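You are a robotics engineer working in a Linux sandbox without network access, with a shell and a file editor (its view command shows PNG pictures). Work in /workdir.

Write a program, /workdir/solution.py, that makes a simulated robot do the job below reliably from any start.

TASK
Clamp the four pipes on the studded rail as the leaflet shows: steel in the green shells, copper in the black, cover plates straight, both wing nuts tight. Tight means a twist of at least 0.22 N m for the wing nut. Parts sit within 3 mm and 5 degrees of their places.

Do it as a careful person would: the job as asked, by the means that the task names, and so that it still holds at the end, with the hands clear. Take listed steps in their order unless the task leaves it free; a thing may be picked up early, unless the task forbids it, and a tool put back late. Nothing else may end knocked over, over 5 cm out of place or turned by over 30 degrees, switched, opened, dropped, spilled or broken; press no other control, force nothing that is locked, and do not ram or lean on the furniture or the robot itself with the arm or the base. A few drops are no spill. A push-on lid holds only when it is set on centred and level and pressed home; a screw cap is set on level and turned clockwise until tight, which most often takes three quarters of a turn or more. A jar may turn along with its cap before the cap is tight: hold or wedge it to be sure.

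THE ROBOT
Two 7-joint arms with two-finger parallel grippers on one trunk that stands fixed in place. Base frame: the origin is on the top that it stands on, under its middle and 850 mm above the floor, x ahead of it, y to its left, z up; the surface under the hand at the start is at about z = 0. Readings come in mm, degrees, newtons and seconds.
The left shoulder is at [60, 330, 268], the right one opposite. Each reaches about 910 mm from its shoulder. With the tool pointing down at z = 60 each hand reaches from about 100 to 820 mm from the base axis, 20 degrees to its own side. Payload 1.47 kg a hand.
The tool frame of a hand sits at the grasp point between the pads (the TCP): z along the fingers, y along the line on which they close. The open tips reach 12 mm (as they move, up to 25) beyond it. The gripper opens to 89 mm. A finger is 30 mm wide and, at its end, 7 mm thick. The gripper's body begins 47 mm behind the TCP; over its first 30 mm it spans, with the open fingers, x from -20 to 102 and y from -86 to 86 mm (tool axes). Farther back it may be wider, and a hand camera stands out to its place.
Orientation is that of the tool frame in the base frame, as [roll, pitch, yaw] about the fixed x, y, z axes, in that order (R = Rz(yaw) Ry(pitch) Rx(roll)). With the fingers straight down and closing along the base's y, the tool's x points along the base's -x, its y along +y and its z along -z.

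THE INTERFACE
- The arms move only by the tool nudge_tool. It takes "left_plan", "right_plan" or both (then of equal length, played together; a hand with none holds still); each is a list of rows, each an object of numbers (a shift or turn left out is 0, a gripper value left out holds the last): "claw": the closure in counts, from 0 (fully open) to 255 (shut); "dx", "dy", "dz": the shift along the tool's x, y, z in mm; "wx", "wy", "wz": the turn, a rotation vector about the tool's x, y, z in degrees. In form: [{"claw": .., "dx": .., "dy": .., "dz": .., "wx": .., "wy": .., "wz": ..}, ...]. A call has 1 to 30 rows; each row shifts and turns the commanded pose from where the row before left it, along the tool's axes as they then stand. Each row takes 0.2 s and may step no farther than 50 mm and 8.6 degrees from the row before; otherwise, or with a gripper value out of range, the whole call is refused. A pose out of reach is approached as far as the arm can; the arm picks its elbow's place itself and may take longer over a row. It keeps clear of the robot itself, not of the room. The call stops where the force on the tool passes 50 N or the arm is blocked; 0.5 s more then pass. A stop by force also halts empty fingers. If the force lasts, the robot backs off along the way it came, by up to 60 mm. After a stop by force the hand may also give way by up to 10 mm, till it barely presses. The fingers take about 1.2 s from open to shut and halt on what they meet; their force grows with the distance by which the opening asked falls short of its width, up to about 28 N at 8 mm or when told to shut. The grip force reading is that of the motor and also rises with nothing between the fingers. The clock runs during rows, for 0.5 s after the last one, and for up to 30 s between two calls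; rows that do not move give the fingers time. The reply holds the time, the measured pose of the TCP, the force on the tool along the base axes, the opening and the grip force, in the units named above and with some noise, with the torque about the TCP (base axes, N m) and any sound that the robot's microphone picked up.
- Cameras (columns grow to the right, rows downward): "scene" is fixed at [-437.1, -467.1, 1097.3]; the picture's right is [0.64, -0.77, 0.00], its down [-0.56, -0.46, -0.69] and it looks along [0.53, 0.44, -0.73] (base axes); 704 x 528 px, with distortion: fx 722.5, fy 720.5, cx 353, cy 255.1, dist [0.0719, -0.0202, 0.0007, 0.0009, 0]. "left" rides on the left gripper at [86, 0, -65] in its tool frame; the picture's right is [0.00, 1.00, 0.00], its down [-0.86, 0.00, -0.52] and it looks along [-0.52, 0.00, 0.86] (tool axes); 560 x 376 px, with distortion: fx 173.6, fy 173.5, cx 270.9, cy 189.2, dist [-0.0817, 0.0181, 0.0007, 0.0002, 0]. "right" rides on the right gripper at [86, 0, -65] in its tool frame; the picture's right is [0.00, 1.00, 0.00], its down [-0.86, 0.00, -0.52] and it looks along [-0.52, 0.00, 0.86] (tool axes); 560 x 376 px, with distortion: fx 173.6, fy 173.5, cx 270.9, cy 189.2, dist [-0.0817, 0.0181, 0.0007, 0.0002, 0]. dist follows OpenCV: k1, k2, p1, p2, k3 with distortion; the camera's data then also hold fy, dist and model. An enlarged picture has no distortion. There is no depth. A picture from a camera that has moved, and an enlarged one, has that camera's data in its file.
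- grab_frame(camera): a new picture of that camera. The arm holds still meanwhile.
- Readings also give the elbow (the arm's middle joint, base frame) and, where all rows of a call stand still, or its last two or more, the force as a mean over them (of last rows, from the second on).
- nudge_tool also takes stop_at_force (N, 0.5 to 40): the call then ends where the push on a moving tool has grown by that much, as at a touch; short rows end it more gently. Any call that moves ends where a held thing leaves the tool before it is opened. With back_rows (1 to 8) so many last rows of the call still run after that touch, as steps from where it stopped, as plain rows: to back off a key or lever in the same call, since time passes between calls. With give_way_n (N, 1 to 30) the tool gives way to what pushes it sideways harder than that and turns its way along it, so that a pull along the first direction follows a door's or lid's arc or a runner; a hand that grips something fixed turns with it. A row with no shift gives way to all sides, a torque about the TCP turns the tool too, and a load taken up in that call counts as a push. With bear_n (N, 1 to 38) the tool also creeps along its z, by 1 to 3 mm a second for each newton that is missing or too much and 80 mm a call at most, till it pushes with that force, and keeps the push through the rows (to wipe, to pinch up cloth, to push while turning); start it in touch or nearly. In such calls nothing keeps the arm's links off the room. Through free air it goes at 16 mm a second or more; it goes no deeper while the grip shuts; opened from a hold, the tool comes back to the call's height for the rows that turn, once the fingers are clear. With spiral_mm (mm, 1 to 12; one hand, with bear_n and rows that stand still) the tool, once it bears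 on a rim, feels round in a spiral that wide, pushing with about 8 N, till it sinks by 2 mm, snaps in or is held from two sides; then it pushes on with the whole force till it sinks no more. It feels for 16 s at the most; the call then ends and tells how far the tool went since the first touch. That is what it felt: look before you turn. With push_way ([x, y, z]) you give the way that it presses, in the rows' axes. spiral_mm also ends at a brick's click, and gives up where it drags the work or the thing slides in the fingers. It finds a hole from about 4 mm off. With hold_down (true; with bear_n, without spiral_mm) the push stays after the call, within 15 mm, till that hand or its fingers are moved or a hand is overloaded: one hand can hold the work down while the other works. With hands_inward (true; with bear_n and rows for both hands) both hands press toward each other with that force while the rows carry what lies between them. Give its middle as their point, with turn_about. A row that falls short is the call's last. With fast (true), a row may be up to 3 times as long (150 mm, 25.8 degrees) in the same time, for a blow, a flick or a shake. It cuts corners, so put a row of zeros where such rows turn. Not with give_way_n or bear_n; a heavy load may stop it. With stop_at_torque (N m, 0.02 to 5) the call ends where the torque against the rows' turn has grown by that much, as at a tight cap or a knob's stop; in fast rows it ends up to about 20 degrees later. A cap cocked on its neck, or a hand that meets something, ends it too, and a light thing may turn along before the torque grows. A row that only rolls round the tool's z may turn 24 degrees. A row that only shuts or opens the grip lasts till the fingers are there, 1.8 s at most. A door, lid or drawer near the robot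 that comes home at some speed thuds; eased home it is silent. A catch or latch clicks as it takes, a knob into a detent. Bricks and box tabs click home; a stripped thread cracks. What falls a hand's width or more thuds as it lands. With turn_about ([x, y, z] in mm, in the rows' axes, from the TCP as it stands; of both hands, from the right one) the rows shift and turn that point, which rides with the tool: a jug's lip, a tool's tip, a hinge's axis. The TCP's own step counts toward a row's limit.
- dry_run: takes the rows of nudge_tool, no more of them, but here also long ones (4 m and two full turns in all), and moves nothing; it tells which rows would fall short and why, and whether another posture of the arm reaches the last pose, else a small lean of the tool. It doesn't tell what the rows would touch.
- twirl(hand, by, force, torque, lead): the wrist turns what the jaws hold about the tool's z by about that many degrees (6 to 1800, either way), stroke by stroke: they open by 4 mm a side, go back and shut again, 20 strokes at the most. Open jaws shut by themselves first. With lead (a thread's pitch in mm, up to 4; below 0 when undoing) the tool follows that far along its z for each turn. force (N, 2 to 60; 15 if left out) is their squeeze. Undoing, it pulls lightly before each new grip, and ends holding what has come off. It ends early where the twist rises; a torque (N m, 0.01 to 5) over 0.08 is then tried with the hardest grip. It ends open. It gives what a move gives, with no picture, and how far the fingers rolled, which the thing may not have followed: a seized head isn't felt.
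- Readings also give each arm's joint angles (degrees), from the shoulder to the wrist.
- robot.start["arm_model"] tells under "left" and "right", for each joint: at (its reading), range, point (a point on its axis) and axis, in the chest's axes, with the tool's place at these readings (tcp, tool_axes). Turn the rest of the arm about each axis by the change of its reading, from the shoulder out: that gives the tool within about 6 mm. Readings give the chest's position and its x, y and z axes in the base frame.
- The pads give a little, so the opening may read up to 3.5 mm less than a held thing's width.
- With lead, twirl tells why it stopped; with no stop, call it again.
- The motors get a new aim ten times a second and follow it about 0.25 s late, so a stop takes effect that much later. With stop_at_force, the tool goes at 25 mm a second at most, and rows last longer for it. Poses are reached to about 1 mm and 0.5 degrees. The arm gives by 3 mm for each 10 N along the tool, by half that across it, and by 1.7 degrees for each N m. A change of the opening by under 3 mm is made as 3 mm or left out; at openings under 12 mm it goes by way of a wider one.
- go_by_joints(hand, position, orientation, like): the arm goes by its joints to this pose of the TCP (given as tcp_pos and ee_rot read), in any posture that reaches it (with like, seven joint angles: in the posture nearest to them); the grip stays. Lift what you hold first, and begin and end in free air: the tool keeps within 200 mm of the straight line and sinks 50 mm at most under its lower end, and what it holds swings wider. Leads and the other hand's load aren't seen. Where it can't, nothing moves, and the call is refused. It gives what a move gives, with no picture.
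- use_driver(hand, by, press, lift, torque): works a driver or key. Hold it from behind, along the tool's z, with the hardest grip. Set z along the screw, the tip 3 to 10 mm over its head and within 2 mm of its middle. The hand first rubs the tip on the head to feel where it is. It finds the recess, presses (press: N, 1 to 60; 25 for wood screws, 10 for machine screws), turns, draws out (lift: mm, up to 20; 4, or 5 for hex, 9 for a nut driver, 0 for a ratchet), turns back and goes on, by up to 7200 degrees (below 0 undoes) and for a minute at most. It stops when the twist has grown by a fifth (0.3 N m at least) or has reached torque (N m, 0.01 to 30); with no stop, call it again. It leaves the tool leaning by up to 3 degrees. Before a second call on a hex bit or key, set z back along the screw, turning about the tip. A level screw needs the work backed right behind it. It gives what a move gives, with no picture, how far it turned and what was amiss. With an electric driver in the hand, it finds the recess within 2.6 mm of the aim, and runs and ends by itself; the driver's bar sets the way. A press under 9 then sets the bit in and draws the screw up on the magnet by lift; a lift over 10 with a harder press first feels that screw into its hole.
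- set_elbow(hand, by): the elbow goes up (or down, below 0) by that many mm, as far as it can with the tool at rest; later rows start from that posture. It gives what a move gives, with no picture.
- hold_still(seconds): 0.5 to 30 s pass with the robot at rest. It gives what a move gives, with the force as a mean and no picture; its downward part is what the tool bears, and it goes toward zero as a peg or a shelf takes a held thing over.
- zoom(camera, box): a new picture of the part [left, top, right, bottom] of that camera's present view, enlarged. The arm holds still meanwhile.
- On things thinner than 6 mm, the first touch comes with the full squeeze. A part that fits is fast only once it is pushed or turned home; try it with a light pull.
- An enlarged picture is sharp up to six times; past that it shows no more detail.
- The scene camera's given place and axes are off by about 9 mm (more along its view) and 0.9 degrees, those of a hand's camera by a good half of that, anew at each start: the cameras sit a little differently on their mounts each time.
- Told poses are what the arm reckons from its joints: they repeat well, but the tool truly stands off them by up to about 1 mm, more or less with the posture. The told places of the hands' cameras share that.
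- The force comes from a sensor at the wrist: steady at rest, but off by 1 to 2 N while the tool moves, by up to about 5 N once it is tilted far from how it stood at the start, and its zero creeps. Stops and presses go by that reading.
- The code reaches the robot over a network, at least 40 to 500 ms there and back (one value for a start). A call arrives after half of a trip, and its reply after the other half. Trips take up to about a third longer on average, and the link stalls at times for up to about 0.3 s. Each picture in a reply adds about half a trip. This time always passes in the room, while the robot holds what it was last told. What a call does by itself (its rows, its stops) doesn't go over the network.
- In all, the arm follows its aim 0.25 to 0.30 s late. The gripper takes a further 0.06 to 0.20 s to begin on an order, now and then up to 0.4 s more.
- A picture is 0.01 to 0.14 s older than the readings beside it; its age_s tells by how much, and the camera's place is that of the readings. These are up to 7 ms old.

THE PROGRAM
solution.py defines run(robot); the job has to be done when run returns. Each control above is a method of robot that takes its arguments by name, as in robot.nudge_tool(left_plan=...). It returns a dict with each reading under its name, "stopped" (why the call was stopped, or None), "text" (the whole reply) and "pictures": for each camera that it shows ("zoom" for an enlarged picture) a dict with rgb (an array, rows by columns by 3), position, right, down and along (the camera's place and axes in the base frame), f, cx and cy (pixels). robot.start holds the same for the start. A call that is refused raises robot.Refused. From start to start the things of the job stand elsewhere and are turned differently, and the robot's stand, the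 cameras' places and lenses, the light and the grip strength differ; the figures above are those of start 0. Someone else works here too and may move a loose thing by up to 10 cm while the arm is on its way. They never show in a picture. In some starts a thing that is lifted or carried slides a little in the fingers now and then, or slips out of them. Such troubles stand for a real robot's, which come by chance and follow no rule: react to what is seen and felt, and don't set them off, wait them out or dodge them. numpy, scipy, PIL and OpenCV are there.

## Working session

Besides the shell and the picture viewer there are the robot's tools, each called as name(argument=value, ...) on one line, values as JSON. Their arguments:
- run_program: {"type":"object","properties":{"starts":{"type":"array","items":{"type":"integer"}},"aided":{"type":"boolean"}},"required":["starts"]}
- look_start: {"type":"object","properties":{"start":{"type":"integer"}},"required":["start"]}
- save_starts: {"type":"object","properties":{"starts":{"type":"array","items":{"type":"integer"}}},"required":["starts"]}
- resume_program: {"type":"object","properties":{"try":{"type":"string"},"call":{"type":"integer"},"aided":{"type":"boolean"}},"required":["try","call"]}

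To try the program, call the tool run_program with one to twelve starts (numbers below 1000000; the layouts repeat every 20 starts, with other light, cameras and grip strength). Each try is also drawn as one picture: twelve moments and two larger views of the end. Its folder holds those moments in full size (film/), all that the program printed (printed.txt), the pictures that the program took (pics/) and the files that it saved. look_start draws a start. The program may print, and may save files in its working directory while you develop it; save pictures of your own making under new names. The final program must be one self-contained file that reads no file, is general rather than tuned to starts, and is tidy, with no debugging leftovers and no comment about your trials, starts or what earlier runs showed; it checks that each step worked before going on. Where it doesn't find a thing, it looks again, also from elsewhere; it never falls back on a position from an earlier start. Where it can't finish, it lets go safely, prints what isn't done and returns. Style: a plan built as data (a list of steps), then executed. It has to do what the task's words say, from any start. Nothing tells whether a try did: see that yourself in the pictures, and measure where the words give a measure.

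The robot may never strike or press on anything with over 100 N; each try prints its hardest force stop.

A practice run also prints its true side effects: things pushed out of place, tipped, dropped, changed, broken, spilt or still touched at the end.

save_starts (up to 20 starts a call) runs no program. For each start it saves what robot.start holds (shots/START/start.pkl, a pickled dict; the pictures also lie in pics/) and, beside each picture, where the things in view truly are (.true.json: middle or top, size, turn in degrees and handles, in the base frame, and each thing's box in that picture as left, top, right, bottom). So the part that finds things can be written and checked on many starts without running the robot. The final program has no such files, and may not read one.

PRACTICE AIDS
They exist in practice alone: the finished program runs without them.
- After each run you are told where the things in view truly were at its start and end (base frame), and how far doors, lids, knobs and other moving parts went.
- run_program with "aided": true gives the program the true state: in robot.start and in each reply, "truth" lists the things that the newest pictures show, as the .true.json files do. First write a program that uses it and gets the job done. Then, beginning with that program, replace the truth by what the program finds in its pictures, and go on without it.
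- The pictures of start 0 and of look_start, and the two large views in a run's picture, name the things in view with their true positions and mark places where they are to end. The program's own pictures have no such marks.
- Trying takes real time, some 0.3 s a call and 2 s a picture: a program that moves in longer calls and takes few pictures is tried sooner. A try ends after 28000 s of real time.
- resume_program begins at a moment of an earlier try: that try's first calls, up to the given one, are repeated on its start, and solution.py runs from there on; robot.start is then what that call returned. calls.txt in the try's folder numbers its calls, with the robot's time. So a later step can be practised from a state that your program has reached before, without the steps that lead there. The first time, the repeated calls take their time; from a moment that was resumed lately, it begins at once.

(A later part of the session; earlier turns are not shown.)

```bash
cd /workdir; cat src/f_choose.py
```

```text
# ---------------------------------------------------------------- choosing a grip

EASY_REACH = (380, -150)        # round here an arm can come at a part from any side


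@dataclass
class Carry:
    """One way to take a part and put it somewhere."""
    hand: Hand
    grip: Grip
    opening: float
    goal: np.ndarray
    final: bool
    taking: np.ndarray      # the arm's postures at both ends
    setting: np.ndarray


def finger_room(solids, tools, gaps, backs=(0,)):
    """How far the gripper stays from the solids at each tool pose, at these openings and distances back."""
    return room_for(solids, tools, np.vstack([gripper_balls(gap) - (0, 0, back, 0) for gap in gaps for back in backs]))


def room_for(solids, tools, balls):
    centres = apply(tools, balls[:, :3])
    middle = centres.mean((0, 1))
    reach = np.linalg.norm(centres - middle, axis=2).max() + 50
    near = [solid for solid in solids if distance_to_boxes(middle[None], [solid])[0] < reach]
    return (distance_to_boxes(centres, near) - balls[:, 3]).min(1)


def openings(width):
    return min(width + 16, WIDE_OPEN), min(width + 8, WIDE_OPEN)


def failures(part, grip):
    """How often a grip like this one has failed on the part."""
    return sum(other.width == grip.width and apart(other.pose, grip.pose)[1] < 20 for other in part.shunned)


def usable_grips(cell, part):
    """The grips that leave room round the fingers where the part lies, as (cost, grip, opening)."""
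    solids, found = cell.solids(part), []
    grips = [grip for grip in part.kind.grips if (part.pose @ grip.pose)[2, 2] < -0.45 and failures(part, grip) < 2
             and (grip.up is None or angle(grip.up, part.pose[2, :3]) < 10)]
    for width in {grip.width for grip in grips}:
        group = [grip for grip in grips if grip.width == width]
        tools = part.pose @ np.array([grip.pose for grip in group])
        shut = finger_room(solids, tools, [width])
        group, tools, shut = [grip for grip, room in zip(group, shut) if room > 0.5], tools[shut > 0.5], shut[shut > 0.5]
        for extra, opening in enumerate(openings(width) if group else ()):
            rooms = np.minimum(shut, finger_room(solids, tools, [opening], (0, 10, 20)))
            found += [(grip.cost + 0.3 * extra + 1.5 / (room + 0.5) + 1 + tool[2, 2] + 1.5 * failures(part, grip), grip, opening)
                      for grip, tool, room in zip(group, tools, rooms) if room > 0.5]
    return sorted(found, key=lambda entry: entry[0])


def way_in(tool):
    """The poses through which the tool takes a part."""
    return [tool @ shift(z=-HOVER), tool @ shift(z=-HOVER / 2), tool, shift(z=LIFT) @ tool]


def headroom(kind, pose):
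    """The height above a pose from which a part is let down, or to which it is lifted."""
    return max(STUD_TIP + 12 - (pose[2, 3] - kind.shape.half[2]), LIFT) if pose[2, 3] > SEAT else LIFT


def way_down(kind, goal, grip_pose):
    """The poses through which the tool sets a part down and leaves it; on its stud a nut is also turned."""
    tool, drop = goal @ grip_pose, headroom(kind, goal)
    turning = [tool @ turn(z=yaw) for yaw in (45, 90, 135, 185)] if kind is NUT and goal[2, 3] > SEAT else []
    return [shift(z=drop) @ tool, shift(z=drop / 2) @ tool, shift(z=1.5 + kind.overreach) @ tool, tool @ shift(z=-30), *turning]


def choose_carry(cell, part, usable, goals, final):
    """The best of the usable grips that also serves at one of the goals, or None."""
    solids, goals = cell.solids(part), np.array(goals)
    best, least, tried, trials = None, np.inf, set(), 0
    for cost, grip, opening in usable:
        if cost > least or trials > 60:
            break
        tools = goals @ grip.pose
        lean = 1 + tools[:, 2, 2]
        rooms = np.zeros(len(goals))
        steep = lean < (0.15 if final else 0.6)
        if steep.any():
            raised = shift(z=0.8 + part.kind.overreach) @ tools[steep]
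            rooms[steep] = finger_room(solids, raised, [grip.width, openings(grip.width)[1]])
        costs = cost + 1.5 / (np.maximum(rooms, 0) + 1) + (15 if final else 1) * lean
        for hand in cell.hands:
            heading = hand.side, *np.round(grip.pose[:3, 1:3].ravel(), 1)
            choices = [i for i in np.argsort(costs) if rooms[i] > 0.5 and costs[i] < least and (heading, i) not in tried]
            if not choices or heading in tried:
                continue
            trials += 1
            taking = hand.postures(way_in(part.pose @ grip.pose), gripper_balls(opening))
            if not taking:
                tried.add(heading)
            for i in choices[:8] if taking else ():
                tried.add((heading, i))
                setting = hand.postures(way_down(part.kind, goals[i], grip.pose), gripper_balls(grip.width), without=part)
                if not setting:
                    continue
                total = costs[i] + max(taking[0][0] + setting[0][0] - 200, 0) / 200 + 0.3 * (hand.side == 'left')
                if total < least:
                    best, least = Carry(hand, grip, opening, goals[i], final, taking[0][1], setting[0][1]), total
    return best


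def room_round(cell, part, points):
    """How much room the gripper would have round a part at each of these points, which lie on one level."""
    others = [(pose, half) for pose, half in cell.solids(part) if pose[2, 3] + half[2] > points[0, 2] + 1]
    return np.minimum(distance_to_boxes(points + 6 * UP, others), distance_to_boxes(points + 70 * UP, others) - 40)


def handiness(cell, part, points):
    return np.minimum(room_round(cell, part, points), 75) - 0.12 * np.linalg.norm(points[:, :2] - EASY_REACH, axis=1)


def free_spots(cell, part, count=3):
    """Places on the board with room all round, where a part can be put down to be taken anew."""
    grid = apply(cell.board, list(itertools.product(range(-60, 250, 15), range(-385, 385, 15), [BOARD_TOP])))
    merit = np.where(room_round(cell, part, grid) > part.kind.shape.half[0] + 8, handiness(cell, part, grid), -np.inf)
    spots = []
    while len(spots) < count and np.isfinite(merit.max()):
        spots.append(grid[np.argmax(merit)])
        merit[np.linalg.norm(grid - spots[-1], axis=1) < 70] = -np.inf
    return spots


def overturn(pose, goals):
    """By how much a part has to be tipped to stand as at one of its goals."""
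    return min(angle(pose[2, :3], goal[2, :3]) for goal in goals)


def plan_carry(cell, part, goals):
    """A carry to one of the goals, or else to a free spot where the part lies better."""
    kind = part.kind
    usable = usable_grips(cell, part)
    if carry := choose_carry(cell, part, [entry for entry in usable if entry[1].final], goals, True):
        return carry
    upright, on_side = ([rest @ twin for rest in kind.rests for twin in kind.twins[:2]
                         if abs(rest[2, 0]) < 0.01 and abs(overturn(rest @ twin, goals) - tipped) < 1] for tipped in (0, 90))
    rocking = [turn(x=tilt) @ upright[0] for tilt in (26, -26)]       # it falls upright from these
    stages = [(upright[:1], usable), (rocking, usable), (on_side, usable)]
    if kind is NUT and overturn(part.pose, goals) > 45:
        stages = [(rocking, [entry for entry in usable if entry[1].up is not None]), (on_side, usable)]
    spots = free_spots(cell, part)
    for rests, grips in stages:
        stops = [laid(kind, shift(*spot) @ turn(z=yaw) @ rest, BOARD_TOP) for spot in spots for rest in rests for yaw in range(0, 360, 45)]
        if stops and (carry := choose_carry(cell, part, grips, stops, False)):
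            return carry
    return None


# ---------------------------------------------------------------- raking a part out of a tight place

@dataclass
class Poker:
    """What a part is pushed with: the shut fingers, or a pipe that a hand has taken."""
    hands: list
    balls: np.ndarray
    end: np.ndarray         # its end in the tool's frame, with z pointing away from the hand
    half: np.ndarray        # half the sizes of that end
    hover: float
    pipe: Part = None
    fetch: Carry = None


@dataclass
class Rake:
    """One way to push a part over the bench."""
    poker: Poker
    hand: Hand
    start: np.ndarray       # the tool's pose behind the part
    way: np.ndarray
    posture: np.ndarray = None

    def pose(self, share=0.0, back=0.0):
        """The tool's pose after a share of the way, drawn back by a distance."""
        return shift(*share * self.way) @ self.start @ shift(*-back * self.poker.end[:3, 2])

    def poses(self):
        hover = self.poker.hover
        return [self.pose(*stage) for stage in ((0, hover), (0, hover / 2), (0, 0), (0.33, 0), (0.67, 0), (1, 0), (1, hover / 2))]


def pokers(cell):
    """The fingers first, and then pipes for the places that are too narrow for them."""
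    yield Poker(cell.hands, gripper_balls(0), shift(z=finger_reach(0)), np.array([16, 6.7]), HOVER)
    pipes = [part for part in cell.parts if part.kind.cap_tint and part.pose[2, 3] < SEAT]
    for pipe, side in itertools.product(sorted(pipes, key=lambda pipe: (pipe.kind is STEEL, pipe.pose[1, 3]))[:1], (1, -1)):
        usable = [entry for entry in usable_grips(cell, pipe) if side * inverse(entry[1].pose)[0, 3] > 25]
        if fetch := choose_carry(cell, pipe, usable, [pipe.pose], False):
            held, outward = inverse(fetch.grip.pose), -np.sign(fetch.grip.pose[0, 3])
            balls = np.vstack([gripper_balls(fetch.grip.width), np.c_[apply(held, pipe.kind.balls[:, :3]), pipe.kind.balls[:, 3]]])
            end = held @ shift(outward * pipe.kind.shape.half[0]) @ turn(y=90 * outward)
            yield Poker([fetch.hand], balls, end, pipe.kind.shape.half[1:], 2 * HOVER, pipe, fetch)


def free_ways(cell, part):
    """The shifts that slide a part to a handier place without its meeting anything, the best first."""
    start = np.r_[part.pose[:2, 3], cell.ground(part.pose[:3, 3])]
    ways = np.array([(*way, 0) for length in (30, 60, 120) for way in arc(0, 0, length)]) @ cell.board[:3, :3].T
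    gains = handiness(cell, part, start + ways) - handiness(cell, part, start[None]) - 0.05 * np.linalg.norm(ways, axis=1)
    others = [(pose, half) for pose, half in cell.solids(part) if pose[2, 3] + half[2] > start[2] + 1]
    outline = apply(part.pose, part.kind.shape.points[::7])
    least = min(distance_to_boxes(outline, others).min(), 3) - 0.5
    for gain, way in sorted(zip(gains, ways), key=lambda pair: -pair[0]):
        stays_level = (cell.ground(start + way + [(*edge, 0) for edge in arc(0, 0, 15)]) <= start[2]).all()
        if gain > 0 and stays_level and distance_to_boxes(outline + np.linspace(0, way, 15)[:, None], others).min() > least:
            yield way


def poses_behind(cell, part, poker, way, stances):
    """For each stance (yaw, two leans, and a place by the part), the tool's pose with the poker's end let down
    until it all but touches the part or the bench, the room that a push from there has, and its merit."""
    shape, ahead = part.kind.shape, unit(way)
    aside, points = np.cross(UP, ahead), apply(part.pose, np.vstack([shape.points[::3], shape.filling]))
    ends = np.tile(shift(*part.pose[:3, 3]), (len(stances), 1, 1))
    ends[:, :3, :3] = (Rotation.from_rotvec(stances[:, :1] * UP, degrees=True).as_matrix() @ DOWN[:3, :3]
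                       @ Rotation.from_rotvec(stances[:, 1:4] * (1, 1, 0), degrees=True).as_matrix())
    ends[:, :3, 3] += stances[:, 3:] @ (-ahead, aside)
    local = (points - ends[:, None, :3, 3]) @ ends[:, :3, :3]
    under = (np.abs(local[..., :2]) < poker.half + 1.5).all(2)
    height = part.pose[2, 3] - cell.ground(part.pose[:3, 3]) - np.abs(ends[:, 2, :2]) @ poker.half
    depths = np.minimum(np.where(under, local[..., 2], 99).min(1) - 1.5, (2 - height) / ends[:, 2, 2])
    ends[:, :3, 3] += depths[:, None] * ends[:, :3, 2]
    local -= 8 * (ahead @ ends[:, :3, :3])[:, None]
    bites = np.minimum((poker.half - np.abs(local[..., :2])).min(2), depths[:, None] - local[..., 2])
    off_centre = np.abs((bites > 0) @ ((points - part.pose[:3, 3]) @ aside)) / ((bites > 0).sum(1) + 1e-6)
    rake, solids = Rake(poker, None, ends @ inverse(poker.end), way), cell.solids(part)
    shaft = poker.balls[apply(inverse(poker.end), poker.balls[:, :3])[:, 2] < -12]
    rooms = np.min([bites.max(1) - 1.5, *[room_for(part.solids(), rake.pose(back=back), shaft) for back in (0, 15, 35)],
                    *[room_for(solids, pose, poker.balls) for pose in [rake.pose(back=15), *rake.poses()]]], 0)
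    flatness = np.abs(ends[:, :3, 1] @ ahead)
    return rake.start, rooms, 3 * np.minimum(rooms, 1.9) + bites.max(1) / 2 + flatness - 2 * ends[:, 2, 2] - off_centre / 4


def best_poses_behind(cell, part, poker, way):
    """The poses from which a push has room, the best first, found by trying stances at random and improving the best."""
    size = part.kind.shape.half[0]
    stances, found = cell.random.uniform((-180, -55, -55, -size, -size), (180, 55, 55, size + 30, size), (800, 5)), []
    for need in (-25, -12, -6, -3, -1.5, 1):
        tools, rooms, merits = poses_behind(cell, part, poker, way, stances)
        found += zip(merits[rooms > 1], tools[rooms > 1])
        if rooms.max() < need:
            break
        stances = np.repeat(stances[np.argsort(-merits)[:30]], 10, 0)
        stances += cell.random.normal(0, (6, 4, 4, 2, 3), stances.shape)
    chosen = []
    for _, tool in sorted(found, key=lambda entry: -entry[0]):
        if len(chosen) < 10 and all(apart(tool, other)[1] > 15 for other in chosen):
            chosen.append(tool)
    return chosen


def plan_rake(cell, part):
    """A push that leaves a part where it is easier to take, or None."""
    ways = list(itertools.islice(free_ways(cell, part), 30))
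    for poker in pokers(cell):
        for way in ways:
            for tool, hand in itertools.product(best_poses_behind(cell, part, poker, way), poker.hands):
                rake = Rake(poker, hand, tool, way)
                if postures := hand.postures(rake.poses(), poker.balls, without=part):
                    rake.posture = postures[0][1]
                    return rake
    return None
```

```bash
cd /workdir; cat src/g_handle.py src/h_job.py
```

```text
# ---------------------------------------------------------------- taking and putting

def look_at(hand, part, margin):
    return snap(hand, apply(part.pose, part.kind.shape.corners), margin)


def nearest_twin(kind, pose, like):
    return min((pose @ twin for twin in kind.twins), key=lambda twin: apart(twin, like)[1])


def fit_on_rail(cell, view, part, pose):
    """The fit of a part near a level pose on the rail."""
    kind, solids = part.kind, [solid for other in cell.parts if other is not part for solid in other.solids()]
    if kind.cap_tint:
        return fit_pipe(view, kind, pose, solids, 20, 1.5)
    fits = [fit_part([view], kind, pose @ turn(z=yaw), solids, [2, 2, 0.01, 0.01, 0.01, 5], [3, 2, 1.2, 0.8, 0.6]) for yaw in (0, 9, -9)]
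    return max(fits, key=lambda fit: fit.evidence)


def remeasure(cell, hand, part, radius):
    """Measures a part anew from where the hand is; it is lost if it does not show within the radius."""
    kind, view = part.kind, look_at(hand, part, radius + 8)
    if part.pose[2, 3] > SEAT:
        fit = fit_on_rail(cell, view, part, part.pose)
    else:
        fit = identify(cell, [view], kind, part.pose[:3, 3], radius, part.pose, part)
    if fit.quality > kind.least:
        part.pose = nearest_twin(kind, fit.pose, part.pose)
    elif kind.cap_tint or part.pose[2, 3] < SEAT:       # what is on a stud cannot have left it
        cell.lose(part)
        raise Trouble(f'the {kind.name} is not where it was')


def grasp(hand, part, grip):
    """Goes in along the fingers and shuts them on the part."""
    tool, opening = part.pose @ grip.pose, hand.gap
    short, narrow = (1.5, max(grip.width - 3.7, 1.5)) if grip.final else (5, 3)      # any hold will do to lay a nut elsewhere
    hand.approach(tool @ shift(z=-30))
    if not hand.feel(tool, 5) or apart(hand.pose, tool)[0] < short:
        hand.shut()
        if narrow < hand.gap < grip.width + short + 0.5:
            x, _, z, _, pitch, _ = untwist(inverse(hand.pose) @ tool)
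            hand.load, hand.load_pose = part, twist([x, 0, z, 0, pitch, 0]) @ inverse(grip.pose)
            return
        hand.open(opening)
    hand.retreat(tool @ shift(z=-HOVER))
    raise Trouble(f'the fingers did not get hold of the {part.kind.name}')


def seen_in_hand(hand, slides=()):
    """The load's pose in the tool's frame, as the camera shows it; a slide (down, and tipped) has to fit clearly better than none."""
    part, pose = hand.load, hand.pose @ hand.load_pose
    if part.kind.cap_tint:
        return hand.load_pose
    view = snap(hand, apply(pose, part.kind.shape.corners), 12)
    guesses = [nudged(pose, [0, 0, down, 0, tipped, 0], hand.pose) for down, tipped in ((0, 0), *slides)]
    fits = [fit_part([view], part.kind, guess, [], [3, 0.3, 2, 0.5, 5, 1], [4, 3, 2, 1.2, 0.8, 0.6], hand.pose) for guess in guesses]
    return inverse(hand.pose) @ max(fits, key=lambda fit: fit.quality + 0.14 * (fit is fits[0])).pose


def take(cell, part, carry):
    hand, grip, planned = carry.hand, carry.grip, part.pose
    hand.open(carry.opening)
    hand.travel(way_in(planned @ grip.pose), carry.taking)
    remeasure(cell, hand, part, 12)
    if max(apart(planned, part.pose)) > 9 or finger_room(cell.solids(part), (part.pose @ grip.pose)[None], [hand.gap, grip.width])[0] < -0.5:
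        raise Trouble(f'the {part.kind.name} needs another grip')
    grasp(hand, part, grip)
    hand.load_origin, hand.load_seen = part.pose, seen_in_hand(hand)
    hand.retreat(shift(z=headroom(part.kind, part.pose)) @ hand.aim)


def bring(hand, goal, like):
    """Carries the load to above a goal, and allows for its sliding in the fingers on the way."""
    kind = hand.load.kind
    hand.travel(way_down(kind, goal, inverse(hand.load_pose)), like)
    seen = seen_in_hand(hand, ((4, 0), (4, 7), (4, -7)))
    distance, degrees = apart(hand.load_seen, seen)
    if distance > 1 or degrees > 1.5:
        hand.load_pose, hand.load_seen = seen @ inverse(hand.load_seen) @ hand.load_pose, seen


def lower(hand, goal, start=12.0):
    """Lets the load down to a goal until it touches; a nut stays just short of that, or it may spring out."""
    tool = goal @ inverse(hand.load_pose)
    hand.approach(shift(z=start) @ tool)
    hand.feel(shift(z=0.5 if hand.load.kind is NUT else -2.5) @ tool, 3, 2)


def release(hand):
    """Opens a little, and draws back to where the camera sees the part."""
    rise, start = headroom(hand.load.kind, hand.load.pose), hand.aim
    hand.open(openings(hand.gap)[1])
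    if start[2, 2] > -0.99:
        hand.retreat(start @ shift(z=-30))
    hand.retreat(shift(z=start[2, 3] + rise - hand.aim[2, 3]) @ hand.aim)


def put_down(cell, hand, goal, like=PARKED):
    """Sets the load on the bench."""
    part = hand.load
    bring(hand, goal, like)
    lower(hand, goal)
    release(hand)
    part.pose = goal
    remeasure(cell, hand, part, 20)


def rake_out(cell, part, rake):
    """Pushes a part to where it can be taken."""
    hand, poker, planned = rake.hand, rake.poker, part.pose
    if poker.pipe:
        take(cell, poker.pipe, poker.fetch)
        hand.travel(rake.poses()[:1], rake.posture)
    else:
        hand.open(30)
        hand.travel(rake.poses()[:1], rake.posture)
        remeasure(cell, hand, part, 12)
        if apart(planned, part.pose)[0] > 4:
            raise Trouble(f'the {part.kind.name} needs another push')
        hand.shut()
    hand.approach(rake.pose(back=20))
    if not hand.feel(rake.pose(), 3, 3) or apart(hand.pose, rake.start)[0] < 2.5:
        hand.feel(rake.pose(1), 6)
        part.pose = shift(*0.6 * (hand.pose - rake.start)[:3, 3]) @ part.pose
        hand.retreat(shift(*-3 * unit(rake.way)) @ hand.aim)
    hand.retreat(hand.aim @ shift(*-poker.hover * poker.end[:3, 2]))
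    if poker.pipe:
        cell.lose(part)
        put_down(cell, hand, hand.load_origin, poker.fetch.taking)
    else:
        hand.open(50)
        remeasure(cell, hand, part, 15 + 0.6 * np.linalg.norm(rake.way))


# ---------------------------------------------------------------- mounting

PITCH, SNUG, TIGHT = 1.25, 0.13, 0.37       # the thread's pitch, and torques in N m


def above(hand, goal):
    """How high the load is above its goal."""
    return (hand.pose @ hand.load_pose)[2, 3] - goal[2, 3]


def pecks(hand, goal):
    """Sets the load on the stud's tip, at its goal and then round it; yields how far the stud goes into its hole."""
    rim = STUD_TIP - goal[2, 3] + hand.load.kind.shape.half[2]
    for x, y in [(0, 0), *arc(0, 0, 1.6, count=7), *arc(0, 0, 3.2, count=13)]:
        hand.glide(shift(x, y, rim + 4) @ goal @ inverse(hand.load_pose))
        hand.press(4, [{}] * 13, give_way_n=1.5)
        yield rim - above(hand, goal)
        hand.retreat(shift(z=rim + 4 - above(hand, goal)) @ hand.aim)


def measure_mounted(cell, hand, part):
    """The poses of a part and of the rail, as one view shows both."""
    points = apply(part.pose, part.kind.shape.corners)
    if part.kind.cap_tint:
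        points = np.vstack([part.pose[:3, 3], points[(points - part.pose[:3, 3]) @ hand.pose[:3, 0] > 0]])
    view = snap(hand, points, 25)
    fit = fit_on_rail(cell, view, part, part.pose)
    if fit.quality < 0.6 * part.kind.least:
        raise Trouble(f'the {part.kind.name} does not show in its place')
    return fit.pose, fit_rail(cell, [view], hand.bias @ cell.rail, [2, 2, 0.01, 0.01, 0.01, 1], [4, 3, 2, 1.2, 0.8, 0.6]).pose


def make_sure(cell, hand, part, grip, place):
    """Checks that a part sits in its place, and sets it right if it does not."""
    for _ in range(4):
        pose, rail = measure_mounted(cell, hand, part)
        distance, degrees = apart(rail, hand.bias @ cell.rail)
        if distance > 1.8 or degrees > 1:
            find_rail(cell, hand)
            rail = hand.bias @ cell.rail
        part.pose, goal = pose, nearest_twin(part.kind, rail @ place, pose)
        distance, degrees = apart(part.pose, goal)
        if distance < (2 if part.kind.cap_tint else 3) and degrees < 2.5:
            part.pose, part.placed = cell.rail @ place, True
            return
        grip = min((other for _, other, _ in usable_grips(cell, part)), key=lambda other: sum(apart(other.pose, grip.pose)), default=grip)
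        hand.open(openings(grip.width)[1])
        hand.travel(way_in(part.pose @ grip.pose), hand.joints)
        grasp(hand, part, grip)
        hand.glide(shift(z=1.5) @ hand.aim)
        lower(hand, goal, 1.5)
        release(hand)
        part.pose = goal
    raise Trouble(f'the {part.kind.name} does not stay in its place')


def lay_on(cell, carry, place):
    """Mounts the shell, pipe or plate that is held, giving way to whatever guides it."""
    hand, goal = carry.hand, carry.goal
    part = hand.load
    if part.kind.cap_tint:
        hand.approach(shift(z=12) @ goal @ inverse(hand.load_pose))
        hand.press(6, [{}] * 13, give_way_n=1.5)
    elif any(depth > 4 for depth in pecks(hand, goal)):
        for _ in range(3):
            if (height := above(hand, goal) - part.kind.overreach) > 2.5:
                hand.press(4, [{}] * min(30, 5 + int(height / 1.5)), give_way_n=1.5)
    if not -3 < above(hand, goal) < (9 if part.kind.cap_tint else 5 + part.kind.overreach):
        raise Misfit(f'the {part.kind.name} did not come to its seat')
    aside = part.pose[:2, 3] - goal[:2, 3]
    release(hand)
    part.pose = shift(*aside) @ goal
    make_sure(cell, hand, part, carry.grip, place)


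def start_thread(hand, goal):
    """Turns the nut onto its stud until it holds a light pull, and gives its pose then."""
    nut = hand.load
    for depth in pecks(hand, goal):
        if depth < 1:
            continue
        first, down = nut.pose, -UP @ hand.aim[:3, :3]
        hand.press(5, [row(spin=7.5 * down)] * 24, give_way_n=1.5, turn_about=hand.load_pose[:3, 3].tolist())
        last = nut.pose
        hand.press(3, [{}] * 5, UP, give_way_n=1.5)
        if above(hand, last) < 2.5:
            return shift(*(first + last)[:2, 3] / 2 - goal[:2, 3], last[2, 3] - goal[2, 3]) @ goal @ turn(z=180)
        hand.nudge([row(spin=-7.5 * down)] * 24)
    raise Misfit('the thread did not take')


def screw_on(cell, carry, place):
    """Mounts the nut that is held, half a turn at a time, and tightens it."""
    hand, nut, grip = carry.hand, carry.hand.load, carry.grip.pose
    nut.pose, nut.placed = start_thread(hand, carry.goal), True
    turned, torque = 180.0, 0.0
    while torque < TIGHT:
        if turned > 172:
            hand.open(50)
            hand.nudge([{'wz': -22.5}] * 8)
            nut.pose, turned, idle, snug = nut.pose @ turn(z=180), turned - 180, hand.read('wrist_torque')[2], torque > SNUG / 2
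            hand.glide(shift(z=1) @ nut.pose @ grip)
            hand.shut()
        start = hand.pose
        if snug:
            hand.nudge([{'wz': 2.5}] * 2 + [{}] * 2)
        else:
            snug = hand.nudge([{'wz': 12, 'dz': PITCH / 30}] * 15, stop_at_torque=SNUG)
        degrees = (untwist(inverse(start) @ hand.pose)[5] + 90) % 360 - 90
        nut.pose, turned = nut.pose @ twist([0, 0, -PITCH * degrees / 360, 0, 0, -degrees]), turned + degrees
        torque = hand.read('wrist_torque')[2] - idle
        if nut.pose[2, 3] < carry.goal[2, 3] - 3:
            raise Trouble('the wing nut does not get tight')
    hand.open(50)
    hand.retreat(shift(z=HOVER) @ hand.aim)
    if nut.pose[2, 3] > carry.goal[2, 3] + 3:
        raise Trouble('the wing nut jams above its seat')

# ---------------------------------------------------------------- the job

@dataclass
class Step:
    words: str
    kind: Kind
    place: np.ndarray       # in the rail's frame
    mount: object = lay_on

    def goals(self, cell):
        turns = [turn(z=yaw) for yaw in range(0, 360, 45)] if self.kind is NUT else self.kind.twins
        return [cell.rail @ self.place @ twin for twin in turns]


def choose_part(cell, step):
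    """The part that is easiest to bring to a step's place, and the carry or push that comes next for it."""
    kind, goals = step.kind, step.goals(cell)
    if cell.count(kind) < kind.count:
        survey(cell, [kind], cell.last_seen.get(kind))
    parts = sorted((part for part in cell.parts if part.kind is kind and not part.placed),
                   key=lambda part: (part.pose[2, 3] < SEAT, round(overturn(part.pose, goals) / 45), part.pose[1, 3]))
    parts = [part for part in parts if overturn(part.pose, goals) < overturn(parts[0].pose, goals) + 100]
    for part in parts:
        if carry := plan_carry(cell, part, goals):
            return part, carry
    for part in parts:
        if part.pose[2, 3] < SEAT and (rake := plan_rake(cell, part)):
            return part, rake
    for part in parts:
        cell.lose(part)
    raise Impasse(f'no {kind.name} can be taken' if parts else f'no {kind.name} is to be found')


def let_go(cell, hand):
    """Puts what a hand holds back where it came from, else on a free spot, else on whatever is under it."""
    part, origin = hand.load, hand.load_origin
    elsewhere = [laid(part.kind, shift(*spot - origin[:3, 3]) @ origin, BOARD_TOP) for spot in free_spots(cell, part)]
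    hand.retreat(shift(z=headroom(part.kind, part.pose)) @ hand.aim)
    for goal in [origin] * int(origin[2, 3] < SEAT) + elsewhere:
        if hand.load:
            with contextlib.suppress(Trouble):
                put_down(cell, hand, goal)
    if hand.load:
        any(hand.feel(shift(z=-100) @ hand.aim) for _ in range(5))
        release(hand)
        cell.lose(part)


def recover(cell):
    """Empties the hands and brings them into the clear."""
    for hand in cell.hands:
        with contextlib.suppress(Trouble):
            if hand.load:
                let_go(cell, hand)
            if finger_room(cell.solids(), hand.pose[None], [hand.gap])[0] < 10:
                hand.open(max(hand.gap, 20))
                hand.retreat(hand.aim @ shift(z=-LIFT))


def carry_out(cell, step, attempts=20):
    done, impasses = sum(part.placed for part in cell.parts), 0
    for _ in range(attempts):
        try:
            part, move = choose_part(cell, step)
            if isinstance(move, Rake):
                rake_out(cell, part, move)
            else:
                part.shunned.append(move.grip)
                take(cell, part, move)
                if move.final:
                    move.goal = move.hand.bias @ move.goal
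                    bring(move.hand, move.goal, move.setting)
                    return step.mount(cell, move, step.place)
                put_down(cell, move.hand, move.goal, move.setting)
            part.shunned.clear()
        except Trouble as trouble:
            print(f'{step.words}: {trouble}')
            recover(cell)
            impasses += isinstance(trouble, Impasse)
            if impasses > 3 or sum(part.placed for part in cell.parts) > done:
                raise
            if isinstance(trouble, Misfit):
                find_rail(cell, move.hand)
    raise Trouble('every attempt failed')


STUDS, FLIPPED, ALONG_RAIL = (('left', STUD_Y), ('right', -STUD_Y)), turn(x=180), turn(z=90)
PLAN = [
    *[Step(f'green shell, grooves up, on the {stud} stud', GREEN, shift(0, y, 125)) for stud, y in STUDS],
    *[Step(f'{which} steel pipe', STEEL, shift(x, 0, 134.1) @ ALONG_RAIL) for which, x in (('far', 24), ('near', -24))],
    *[Step(f'green shell, grooves down, on the {stud} stud', GREEN, shift(0, y, 143.1) @ FLIPPED) for stud, y in STUDS],
    *[Step(f'black shell, grooves up, on the {stud} stud', BLACK, shift(0, y, 159.2)) for stud, y in STUDS],
    *[Step(f'{which} copper pipe', COPPER, shift(x, 0, 166.4) @ ALONG_RAIL) for which, x in (('far', 20), ('near', -20))],
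    *[Step(f'black shell, grooves down, on the {stud} stud', BLACK, shift(0, y, 173.7) @ FLIPPED) for stud, y in STUDS],
    *[Step(f'cover plate on the {stud} stud', PLATE, shift(0, y, 183.3)) for stud, y in STUDS],
    *[Step(f'wing nut tight on the {stud} stud', NUT, shift(0, y, 196.3), screw_on) for stud, y in STUDS],
]


def run(robot):
    cell, to_do = Cell(robot), list(PLAN)
    try:
        get_ready(cell)
        while to_do:
            carry_out(cell, to_do[0])
            print(f'Done: {to_do.pop(0).words}')
    except Trouble as trouble:
        print(f'Stopped: {trouble}. Not done: {"; ".join(step.words for step in to_do)}.')
    for hand in cell.hands:
        with contextlib.suppress(Trouble):
            hand.park()
```

```bash
cd /workdir; cat src/e3_find.py src/e4_setup.py
```

```text
# ---------------------------------------------------------------- finding parts

@dataclass
class Fit:
    quality: float
    evidence: float
    pose: np.ndarray


def laid(kind, pose, height):
    """A pose raised or lowered until the part's lowest point is at a height."""
    return shift(z=height - apply(pose, kind.shape.corners)[:, 2].min()) @ pose


def seated(cell, kind, pose, eye, flat=False):
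    """A pose slid along the line of sight until the part touches what is under it; if flat, what is under its middle."""
    way = (pose[:3, 3] - eye) / (eye[2] - pose[2, 3])
    steps = np.arange(-30, 40, 0.2)[:, None, None] * way
    points = apply(pose, kind.shape.points[::3]) + steps
    touching = (points[..., 2] <= cell.ground(pose[:3, 3] + steps if flat else points) + 0.1).any(1)
    return shift(*steps[np.argmax(touching), 0]) @ pose


def lying_poses(cell, kind, point, margin):
    """The poses in which a part may lie at a point: flat on something, or leaning over the board's edge."""
    bases = [(np.eye(4), float(cell.ground(point)))]
    local = apply(inverse(cell.board @ BOARD[0]), point)[:2]
    for axis, beyond in enumerate(np.abs(local) - BOARD[1][:2]):
        if -margin < beyond < kind.shape.half[0]:
            edge = np.cross(UP, cell.board[:3, axis] * np.sign(local[axis]))
            bases += [(twist([0, 0, 0, *edge * tilt]), 0.0) for tilt in (14, 28)]
    for rest, (tilt, height) in itertools.product(kind.rests, bases):
        for yaw in np.arange(0, 180 if abs(rest[2, 2]) > 0.99 else 360, kind.yaw_step):
            yield laid(kind, shift(*point) @ tilt @ turn(z=yaw) @ rest, height)


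def fit_part(views, kind, pose, solids, spread, reaches, axes=np.eye(4)):
    """The fit near a pose; the spread is along and round the given axes."""
    pose = refine(views, kind.shape, kind.colour, pose, spread, reaches, solids, axes)
    return Fit(*judge(views, kind.shape, kind.colour, pose, solids), pose)


def fit_pipe(view, kind, pose, solids, along, aside):
    """The fit of a pipe that may lie so far along and aside from a pose, by the coloured caps on its ends."""
    tint, eye = view.tone @ np.float32(kind.cap_tint), view.camera[:3, 3]
    ring = np.array([(x, *point) for x in (-109, 109) for point in arc(0, 0, kind.shape.half[1], count=73)])
    points, normals = apply(pose, ring), unit(ring * (0, 1, 1)) @ pose[:3, :3].T
    facing = (unit(eye - points) * normals).sum(1) > 0.25
    seen = facing & view.shows(view.where(points), 6) & ~hidden_by([*solids, *view.fingers()], eye, points)
    if seen.sum() < 10:
        return Fit(0.0, 0.0, pose)
    for fineness in (1, 0.25):
        steps = [np.linspace(-reach, reach, count) * fineness for reach, count in ((along, 25), (aside, 13), (aside / 2, 7))]
        moves = np.array(list(itertools.product(*steps)))
        trials = np.array([pose @ twist([x, y, 0, 0, 0, yaw]) for x, y, yaw in moves])
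        inner, cap, outer = (sample(tint, view.where(apply(trials, ring[seen] * (1 + x / 109, 1, 1)))) for x in (-2.5, 0, 2.5))
        merits = (cap - 0.6 * inner - 0.4 * outer).sum(1)
        pose = trials[np.argmax(merits * (1 - moves ** 2 @ (0, 0.003, 0.015)))]
    return Fit(merits.max() / max(seen.sum(), 0.5 * facing.sum()), merits.max(), pose)


def polish(cell, views, kind, pose, solids):
    """The best fit of a lying part near a pose; it lies flat unless a tilt fits clearly better."""
    eye, depth = views[0].camera[:3, 3], 0.01 if len(views) < 2 else 2
    if kind.cap_tint:
        unrolled = pose @ turn(x=-np.degrees(np.arctan2(pose[2, 1], pose[2, 2])))
        return fit_pipe(views[-1], kind, seated(cell, kind, unrolled, eye), solids, 10, 8)
    free = fit_part(views, kind, seated(cell, kind, pose, eye), solids, [4, 4, depth, 7, 7, 7], [4, 3, 2, 1.5])
    free = fit_part(views, kind, seated(cell, kind, free.pose, eye), solids, [3, 3, depth, 5, 5, 5], [2, 1.2, 0.8])
    ups = [(rest @ twin)[2, :3] for rest in kind.rests for twin in kind.twins]
    up = min(ups, key=lambda up: angle(up, free.pose[2, :3]))
    if (tilt := angle(up, free.pose[2, :3])) > 16:
        return free
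    level = seated(cell, kind, free.pose @ aligning(up, free.pose[2, :3]), eye, flat=True)
    flat = fit_part(views, kind, level, solids, [3, 3, 0.01, 0.01, 0.01, 4], [2.5, 1.5, 1, 0.8])
    return flat if flat.quality > free.quality - 0.07 * (tilt < 7) else free


def level_wings(cell, pose):
    """A nut's pose with its wings as level as the ground lets them be: it rolls at the least touch."""
    ups = [(rest @ twin)[2, :3] for rest in NUT.rests for twin in NUT.twins if rest[2, 0] == 0]
    level = pose @ aligning(min(ups, key=lambda up: angle(up, pose[2, :3])), pose[2, :3])
    height = cell.ground(pose[:3, 3] + [(*edge, 0) for edge in arc(0, 0, 4)]).max()
    for roll in sorted(range(-36, 37, 3), key=abs):
        trial = laid(NUT, level @ turn(z=roll), height)
        points = apply(trial, NUT.shape.points)
        if (points[:, 2] > cell.ground(points) - 0.5).all():
            return trial
    return pose


def identify(cell, views, kind, point, radius, guess=None, without=None):
    """The best fit of a part within a radius of a point, in any way that it may lie."""
    solids = in_the_way(views, cell.screens(without), point, radius + kind.shape.half[0])
    expected = [] if guess is None else [polish(cell, views, kind, guess, solids)]
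    if expected and kind.cap_tint:
        return expected[0]
    scanners = [Scanner(view, kind.colour, view.scale(point), kind.grain) for view in views]
    trials = [scanners[0].place(kind.shape, pose, radius) for pose in lying_poses(cell, kind, point, radius)]
    trials.sort(key=lambda trial: -trial[0])
    for scanner in scanners[1:]:
        eye = views[0].camera[:3, 3]
        trials = [(merit + scanner.place(kind.shape, seated(cell, kind, pose, eye), 4)[0], pose) for merit, pose in trials[:40]]
        trials.sort(key=lambda trial: -trial[0])
    fits = expected + [polish(cell, views, kind, pose, solids) for _, pose in trials[:kind.trials]]
    fit = max(fits, key=lambda fit: fit.evidence)
    return Fit(fit.quality, fit.evidence, level_wings(cell, fit.pose)) if kind is NUT else fit


def signs_of(view, kind, size):
    """For each pixel, how much it looks like a piece of a part of this kind and size."""
    span = size * view.scale(view.point(view.size / 2, 20))
    edges = np.sort([blur(layer, 0.35 * span) for layer in view.edges()], 0)
    if kind is NUT:
        return blur(cv2.dilate(view.likeness(kind.colour), np.ones((9, 9))), 0.2 * span) * edges[:4].mean(0) / 0.25
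    return view.likeness(kind.colour) * np.minimum(edges[-1 if kind.cap_tint else -3] / 0.04, 1)


def likely_points(cell, view, kind):
    """Points at which a view may show a part that is not yet known, the likeliest first."""
    step, size = 3, min(kind.shape.half[0], 40)
    xs, ys = np.meshgrid(np.arange(-300, 320, step), np.arange(-620, 560, step), indexing='ij')
    grid = apply(cell.board, np.c_[xs.ravel(), ys.ravel(), np.full(xs.size, 20)])
    pixels = view.where(grid).reshape(*xs.shape, 2)
    signs = sample(signs_of(view, kind, size), pixels) * view.shows(pixels)
    while True:
        lit = np.flatnonzero(signs > 0.02)
        hiding = [(pose, half + 5) for pose, half in cell.screens() + view.robot]
        signs.flat[lit[hidden_by(hiding, view.camera[:3, 3], grid[lit])]] = 0
        heap = blur(signs, 0.45 * size / step)
        if heap.max() < 0.12:
            return
        point = grid[np.argmax(heap)]
        signs[np.linalg.norm(grid - point, axis=1).reshape(xs.shape) < size] = 0
        yield point


def examine(cell, hand, kind, point, radius, guess=None):
    """Looks closely round a point, and adds the part that shows there, if there is a new one."""
    fit = identify(cell, [snap(hand, point, kind.shape.half[0] + radius)], kind, point, radius, guess)
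    if fit.quality > kind.least and distance_to_boxes(fit.pose[None, :3, 3], cell.screens())[0] > 6:
        cell.parts.append(Part(kind, fit.pose))
        return True
    return False


def discover(cell, view, kind):
    """Adds the parts that a view shows, at their places on the board or elsewhere."""
    for home in apply(cell.board, np.reshape(kind.homes, (-1, 3))):
        if view.shows(view.where(home), 30) and distance_to_boxes(home[None], cell.screens())[0] > 3:
            examine(cell, view.hand, kind, home, 8, shift(*home - cell.board[:3, 3]) @ cell.board)
    failures = 0
    for point in likely_points(cell, view, kind):
        if failures > 2 or cell.count(kind) >= kind.count:
            break
        failures += not examine(cell, view.hand, kind, point, 0.5 * kind.shape.half[0] + 6)


def survey(cell, kinds, near=None):
    """Looks over the bench, from one side and then from another, until all parts of these kinds are known."""
    spots = list(apply(cell.board, SPOTS))
    if near is not None:
        spots = [near, near] + sorted(spots, key=lambda spot: np.linalg.norm(spot - near))
    for spot in spots * 2:
        missing, key = [kind for kind in kinds if cell.count(kind) < kind.count], tuple(np.round(spot / 20))
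        if not missing:
            break
        if hand := go_to_see(cell, spot, 310, (14, 4, 26), unlike=cell.eyes.get(key)):
            view = snap(hand, spot, 190)
            cell.eyes[key] = view.camera[:3, 3]
            for kind in missing:
                discover(cell, view, kind)

# ---------------------------------------------------------------- finding the board and the rail

CLEAR_HEIGHT = 400.0        # at this height the fingers are above all that stands on the bench


def fit_camera(views, camera):
    """The camera's place on the tool, near a guess, from which the fingers would show as they do."""
    shapes = [finger_shape(view.gap) for view in views]
    for spread, reaches in (([6, 6, 8, 0.01, 0.01, 0.01], [9, 6, 4, 2.5, 1.5, 1]), ([3, 3, 3, 0.6, 0.6, 0.6], [1.5, 1, 0.7, 0.7])):
        sights = [(view, shape, 'black', [], lambda six: inverse(camera @ twist(six))) for view, shape in zip(views, shapes)]
        camera = camera @ twist(adjust(sights, spread, reaches))
    outlines = [Outline(view, shape, inverse(camera)) for view, shape in zip(views, shapes)]
    evidence = sum(outline.evidence('black') for outline in outlines)
    return Fit(evidence / (sum(outline.weights.sum() for outline in outlines) + 1), evidence, camera)


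def calibrate(hand):
    """Finds how a hand's camera sits on its mount; where the fingers show poorly, against another background."""
    guesses = [CAMERA] + [CAMERA @ shift(x, y, z) for x, y in arc(0, 0, 8, count=7) for z in (-7, 7)]
    fits = []
    for yaw in (None, 180, 0):
        if yaw is not None:
            hand.travel([shift(320, hand.chain.points[0, 1] / 2, CLEAR_HEIGHT) @ turn(z=yaw) @ DOWN])
        views = []
        for gap in (30, WIDE_OPEN):
            hand.open(gap)
            corners = itertools.product((16, -16), (hand.gap / 2 + 10, -hand.gap / 2 - 10), (finger_reach(hand.gap), -12))
            views.append(snap(hand, apply(hand.pose, list(corners)), 14))
        fits += [fit_camera(views, guess) for guess in guesses]
        best = max(fits, key=lambda fit: fit.quality)
        if best.quality > 0.45:
            break
    if best.quality < 0.2:
        raise Trouble(f'the {hand.side} camera does not show its fingers')
    hand.camera = best.pose


def match_board(view):
    """The board's pose at which its outline best parts grey from wood, and how many mm of it do."""
    step, low, high = 4, np.array([-300, -1000]), np.array([900, 1100])
    xs, ys = np.meshgrid(*map(np.arange, low, high, (step, step)), indexing='ij')
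    pixels = view.where(np.dstack([xs, ys, np.full(xs.shape, BOARD_TOP / 2)]))
    wood = (sample(view.likeness('wood'), pixels) - 0.5) * view.shows(pixels)
    across, along = np.meshgrid(*[np.arange(-150, 151) * step] * 2, indexing='ij')
    matches = []
    for yaw in np.arange(-24, 25, 1.5):
        local = apply(inverse(turn(z=yaw) @ BOARD[0]), np.dstack([across, along, 0 * along]))
        beyond = (np.abs(local[..., :2]) - BOARD[1][:2]).max(-1)
        merits = cv2.filter2D(wood, -1, np.sign(beyond) * (np.abs(beyond) < 16), borderType=cv2.BORDER_CONSTANT)
        best = np.argmax(merits)
        matches.append((merits.flat[best] * step * step / 16, shift(xs.flat[best], ys.flat[best]) @ turn(z=yaw)))
    return max(matches, key=lambda match: match[0])


def find_board(cell):
    hand = cell.hands[0]
    for y in (0, -150, 150):
        hand.travel([shift(310, y, CLEAR_HEIGHT) @ turn(z=180) @ DOWN])
        view = snap(hand, (250, y, 0), 700)
        length, board = match_board(view)
        if length > 600:
            cell.board = cell.rail = board
            spread = [5, 5, 0.01, 0.01, 0.01, 1.25]
            cell.board = cell.rail = refine([view], BOARD_SHAPE, 'steel', board, spread, [10, 6, 4, 3], cell.screens())
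            return
    raise Trouble('the board was not found')


def fit_rail(cell, views, rail, spread, reaches):
    """The fit of the rail and the shells on it, near a pose."""
    placed = [part for part in cell.parts if part.placed]
    pieces = [(RAIL, None, shift(z=SEAT), None)] + [(part.kind.shape, part.kind.colour, inverse(cell.rail) @ part.pose, part)
                                                    for part in placed if part.kind in (GREEN, BLACK)]
    others = {piece[3]: [solid for part in cell.parts if part is not piece[3] and part.pose[2, 3] > SEAT for solid in part.solids()]
              for piece in pieces}
    sights = [(view, shape, colour, moved(rail @ inverse(cell.rail), others[part]) + view.fingers(),
               lambda six, seen=inverse(view.camera) @ rail, place=place: seen @ twist(six) @ place)
              for view in views for shape, colour, place, part in pieces]
    six = adjust(sights, spread, reaches)
    outlines = [(Outline(view, shape, place(six), solids), colour) for view, shape, colour, solids, place in sights]
    evidence = sum(outline.evidence(colour) for outline, colour in outlines)
    return Fit(evidence / (sum(outline.weights.sum() for outline, _ in outlines) + 50), evidence, rail @ twist(six))


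def view_rail(cell, hand, height, margin):
    """Views of the rail from above each stud, from two sides that are as far apart as the arm allows."""
    views, corners = [], apply(cell.rail, [(x, y, SEAT) for x in (-50, 50) for y in (-100, 100)])
    for y, yaws in ((-STUD_Y, (180, 0, 90, -90)), (STUD_Y, (0, 180, -90, 90))):
        tools = [cell.rail @ shift(0, y, height) @ turn(z=yaw) @ DOWN for yaw in yaws]
        for tool in itertools.islice((tool for tool in tools if hand.postures([tool], hand.body(), margin=15)), 2):
            with contextlib.suppress(Trouble):
                hand.travel([tool])
                views.append(snap(hand, corners, margin))
    return views


def straighten_camera(hand, views, rail):
    """Turns a hand's camera about the finger tips until its views agree on where the bare rail is."""
    def camera(values):
        return shift(z=22) @ turn(*values[6:]) @ shift(z=-22) @ hand.camera

    sights = [(view, RAIL, None, view.fingers(),
               lambda values, tool=view.tool: inverse(tool @ camera(values)) @ rail @ twist(values[:6]) @ shift(z=SEAT)) for view in views]
    hand.camera = camera(adjust(sights, [2, 2, 0.1, 0.01, 0.01, 1, 0.7, 0.7, 0.7], [4, 3, 2, 1.5, 1, 0.7]))


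def measure_rail(cell, hand):
    """The rail's pose as one arm finds it."""
    hand.open(WIDE_OPEN)
    for radius, yaws, height in ((25, 6, 255), (120, 40, 330)):
        if len(views := view_rail(cell, hand, height, radius)) < 2:
            continue
        top = cell.rail @ shift(z=SEAT)
        scanner = Scanner(views[0], None, views[0].scale(top[:3, 3]), 1.2)
        _, top = max((scanner.place(RAIL, top @ turn(z=yaw), radius) for yaw in np.arange(-yaws, yaws + 1, 1.5)), key=lambda trial: trial[0])
        fit = max((fit_rail(cell, views, guess, [3, 3, 2, 0.01, 0.01, 1.5], [4, 3, 2, 1.5, 1, 1, 0.7])
                   for guess in (top @ shift(z=-SEAT), cell.rail)), key=lambda fit: fit.evidence)
        if fit.quality > 0.1:
            if not any(part.placed for part in cell.parts):
                straighten_camera(hand, views, shift(z=-fit.pose[2, 3]) @ fit.pose)
                fit = fit_rail(cell, views, fit.pose, [2, 2, 2, 0.01, 0.01, 1], [3, 2, 1.5, 1, 0.7])
            return shift(z=-fit.pose[2, 3]) @ fit.pose
    raise Trouble('the rail was not found')


def find_rail(cell, hand):
    """Measures the rail anew, and takes what is on it along."""
    rail = inverse(hand.bias) @ measure_rail(cell, hand)
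    for part in cell.parts:
        if part.pose[2, 3] > SEAT:
            part.pose = rail @ inverse(cell.rail) @ part.pose
    cell.rail = rail


def get_ready(cell):
    """Finds the board, the rail and the parts."""
    for hand in cell.hands:
        hand.retreat(shift(z=max(CLEAR_HEIGHT - hand.aim[2, 3], 0)) @ hand.aim)
    for hand in cell.hands:
        calibrate(hand)
    find_board(cell)
    right, left = cell.hands
    find_rail(cell, right)
    distance, degrees = apart(cell.board, cell.rail)
    if distance < 25 and degrees < 4:       # the rail stands on its mark then, and shows best where the board is
        cell.board = cell.rail
    with contextlib.suppress(Trouble):
        left.bias = measure_rail(cell, left) @ inverse(cell.rail)
    survey(cell, [PLATE, GREEN, BLACK, NUT])
    survey(cell, [COPPER, STEEL], apply(cell.board, STEEL.homes[1]))
```

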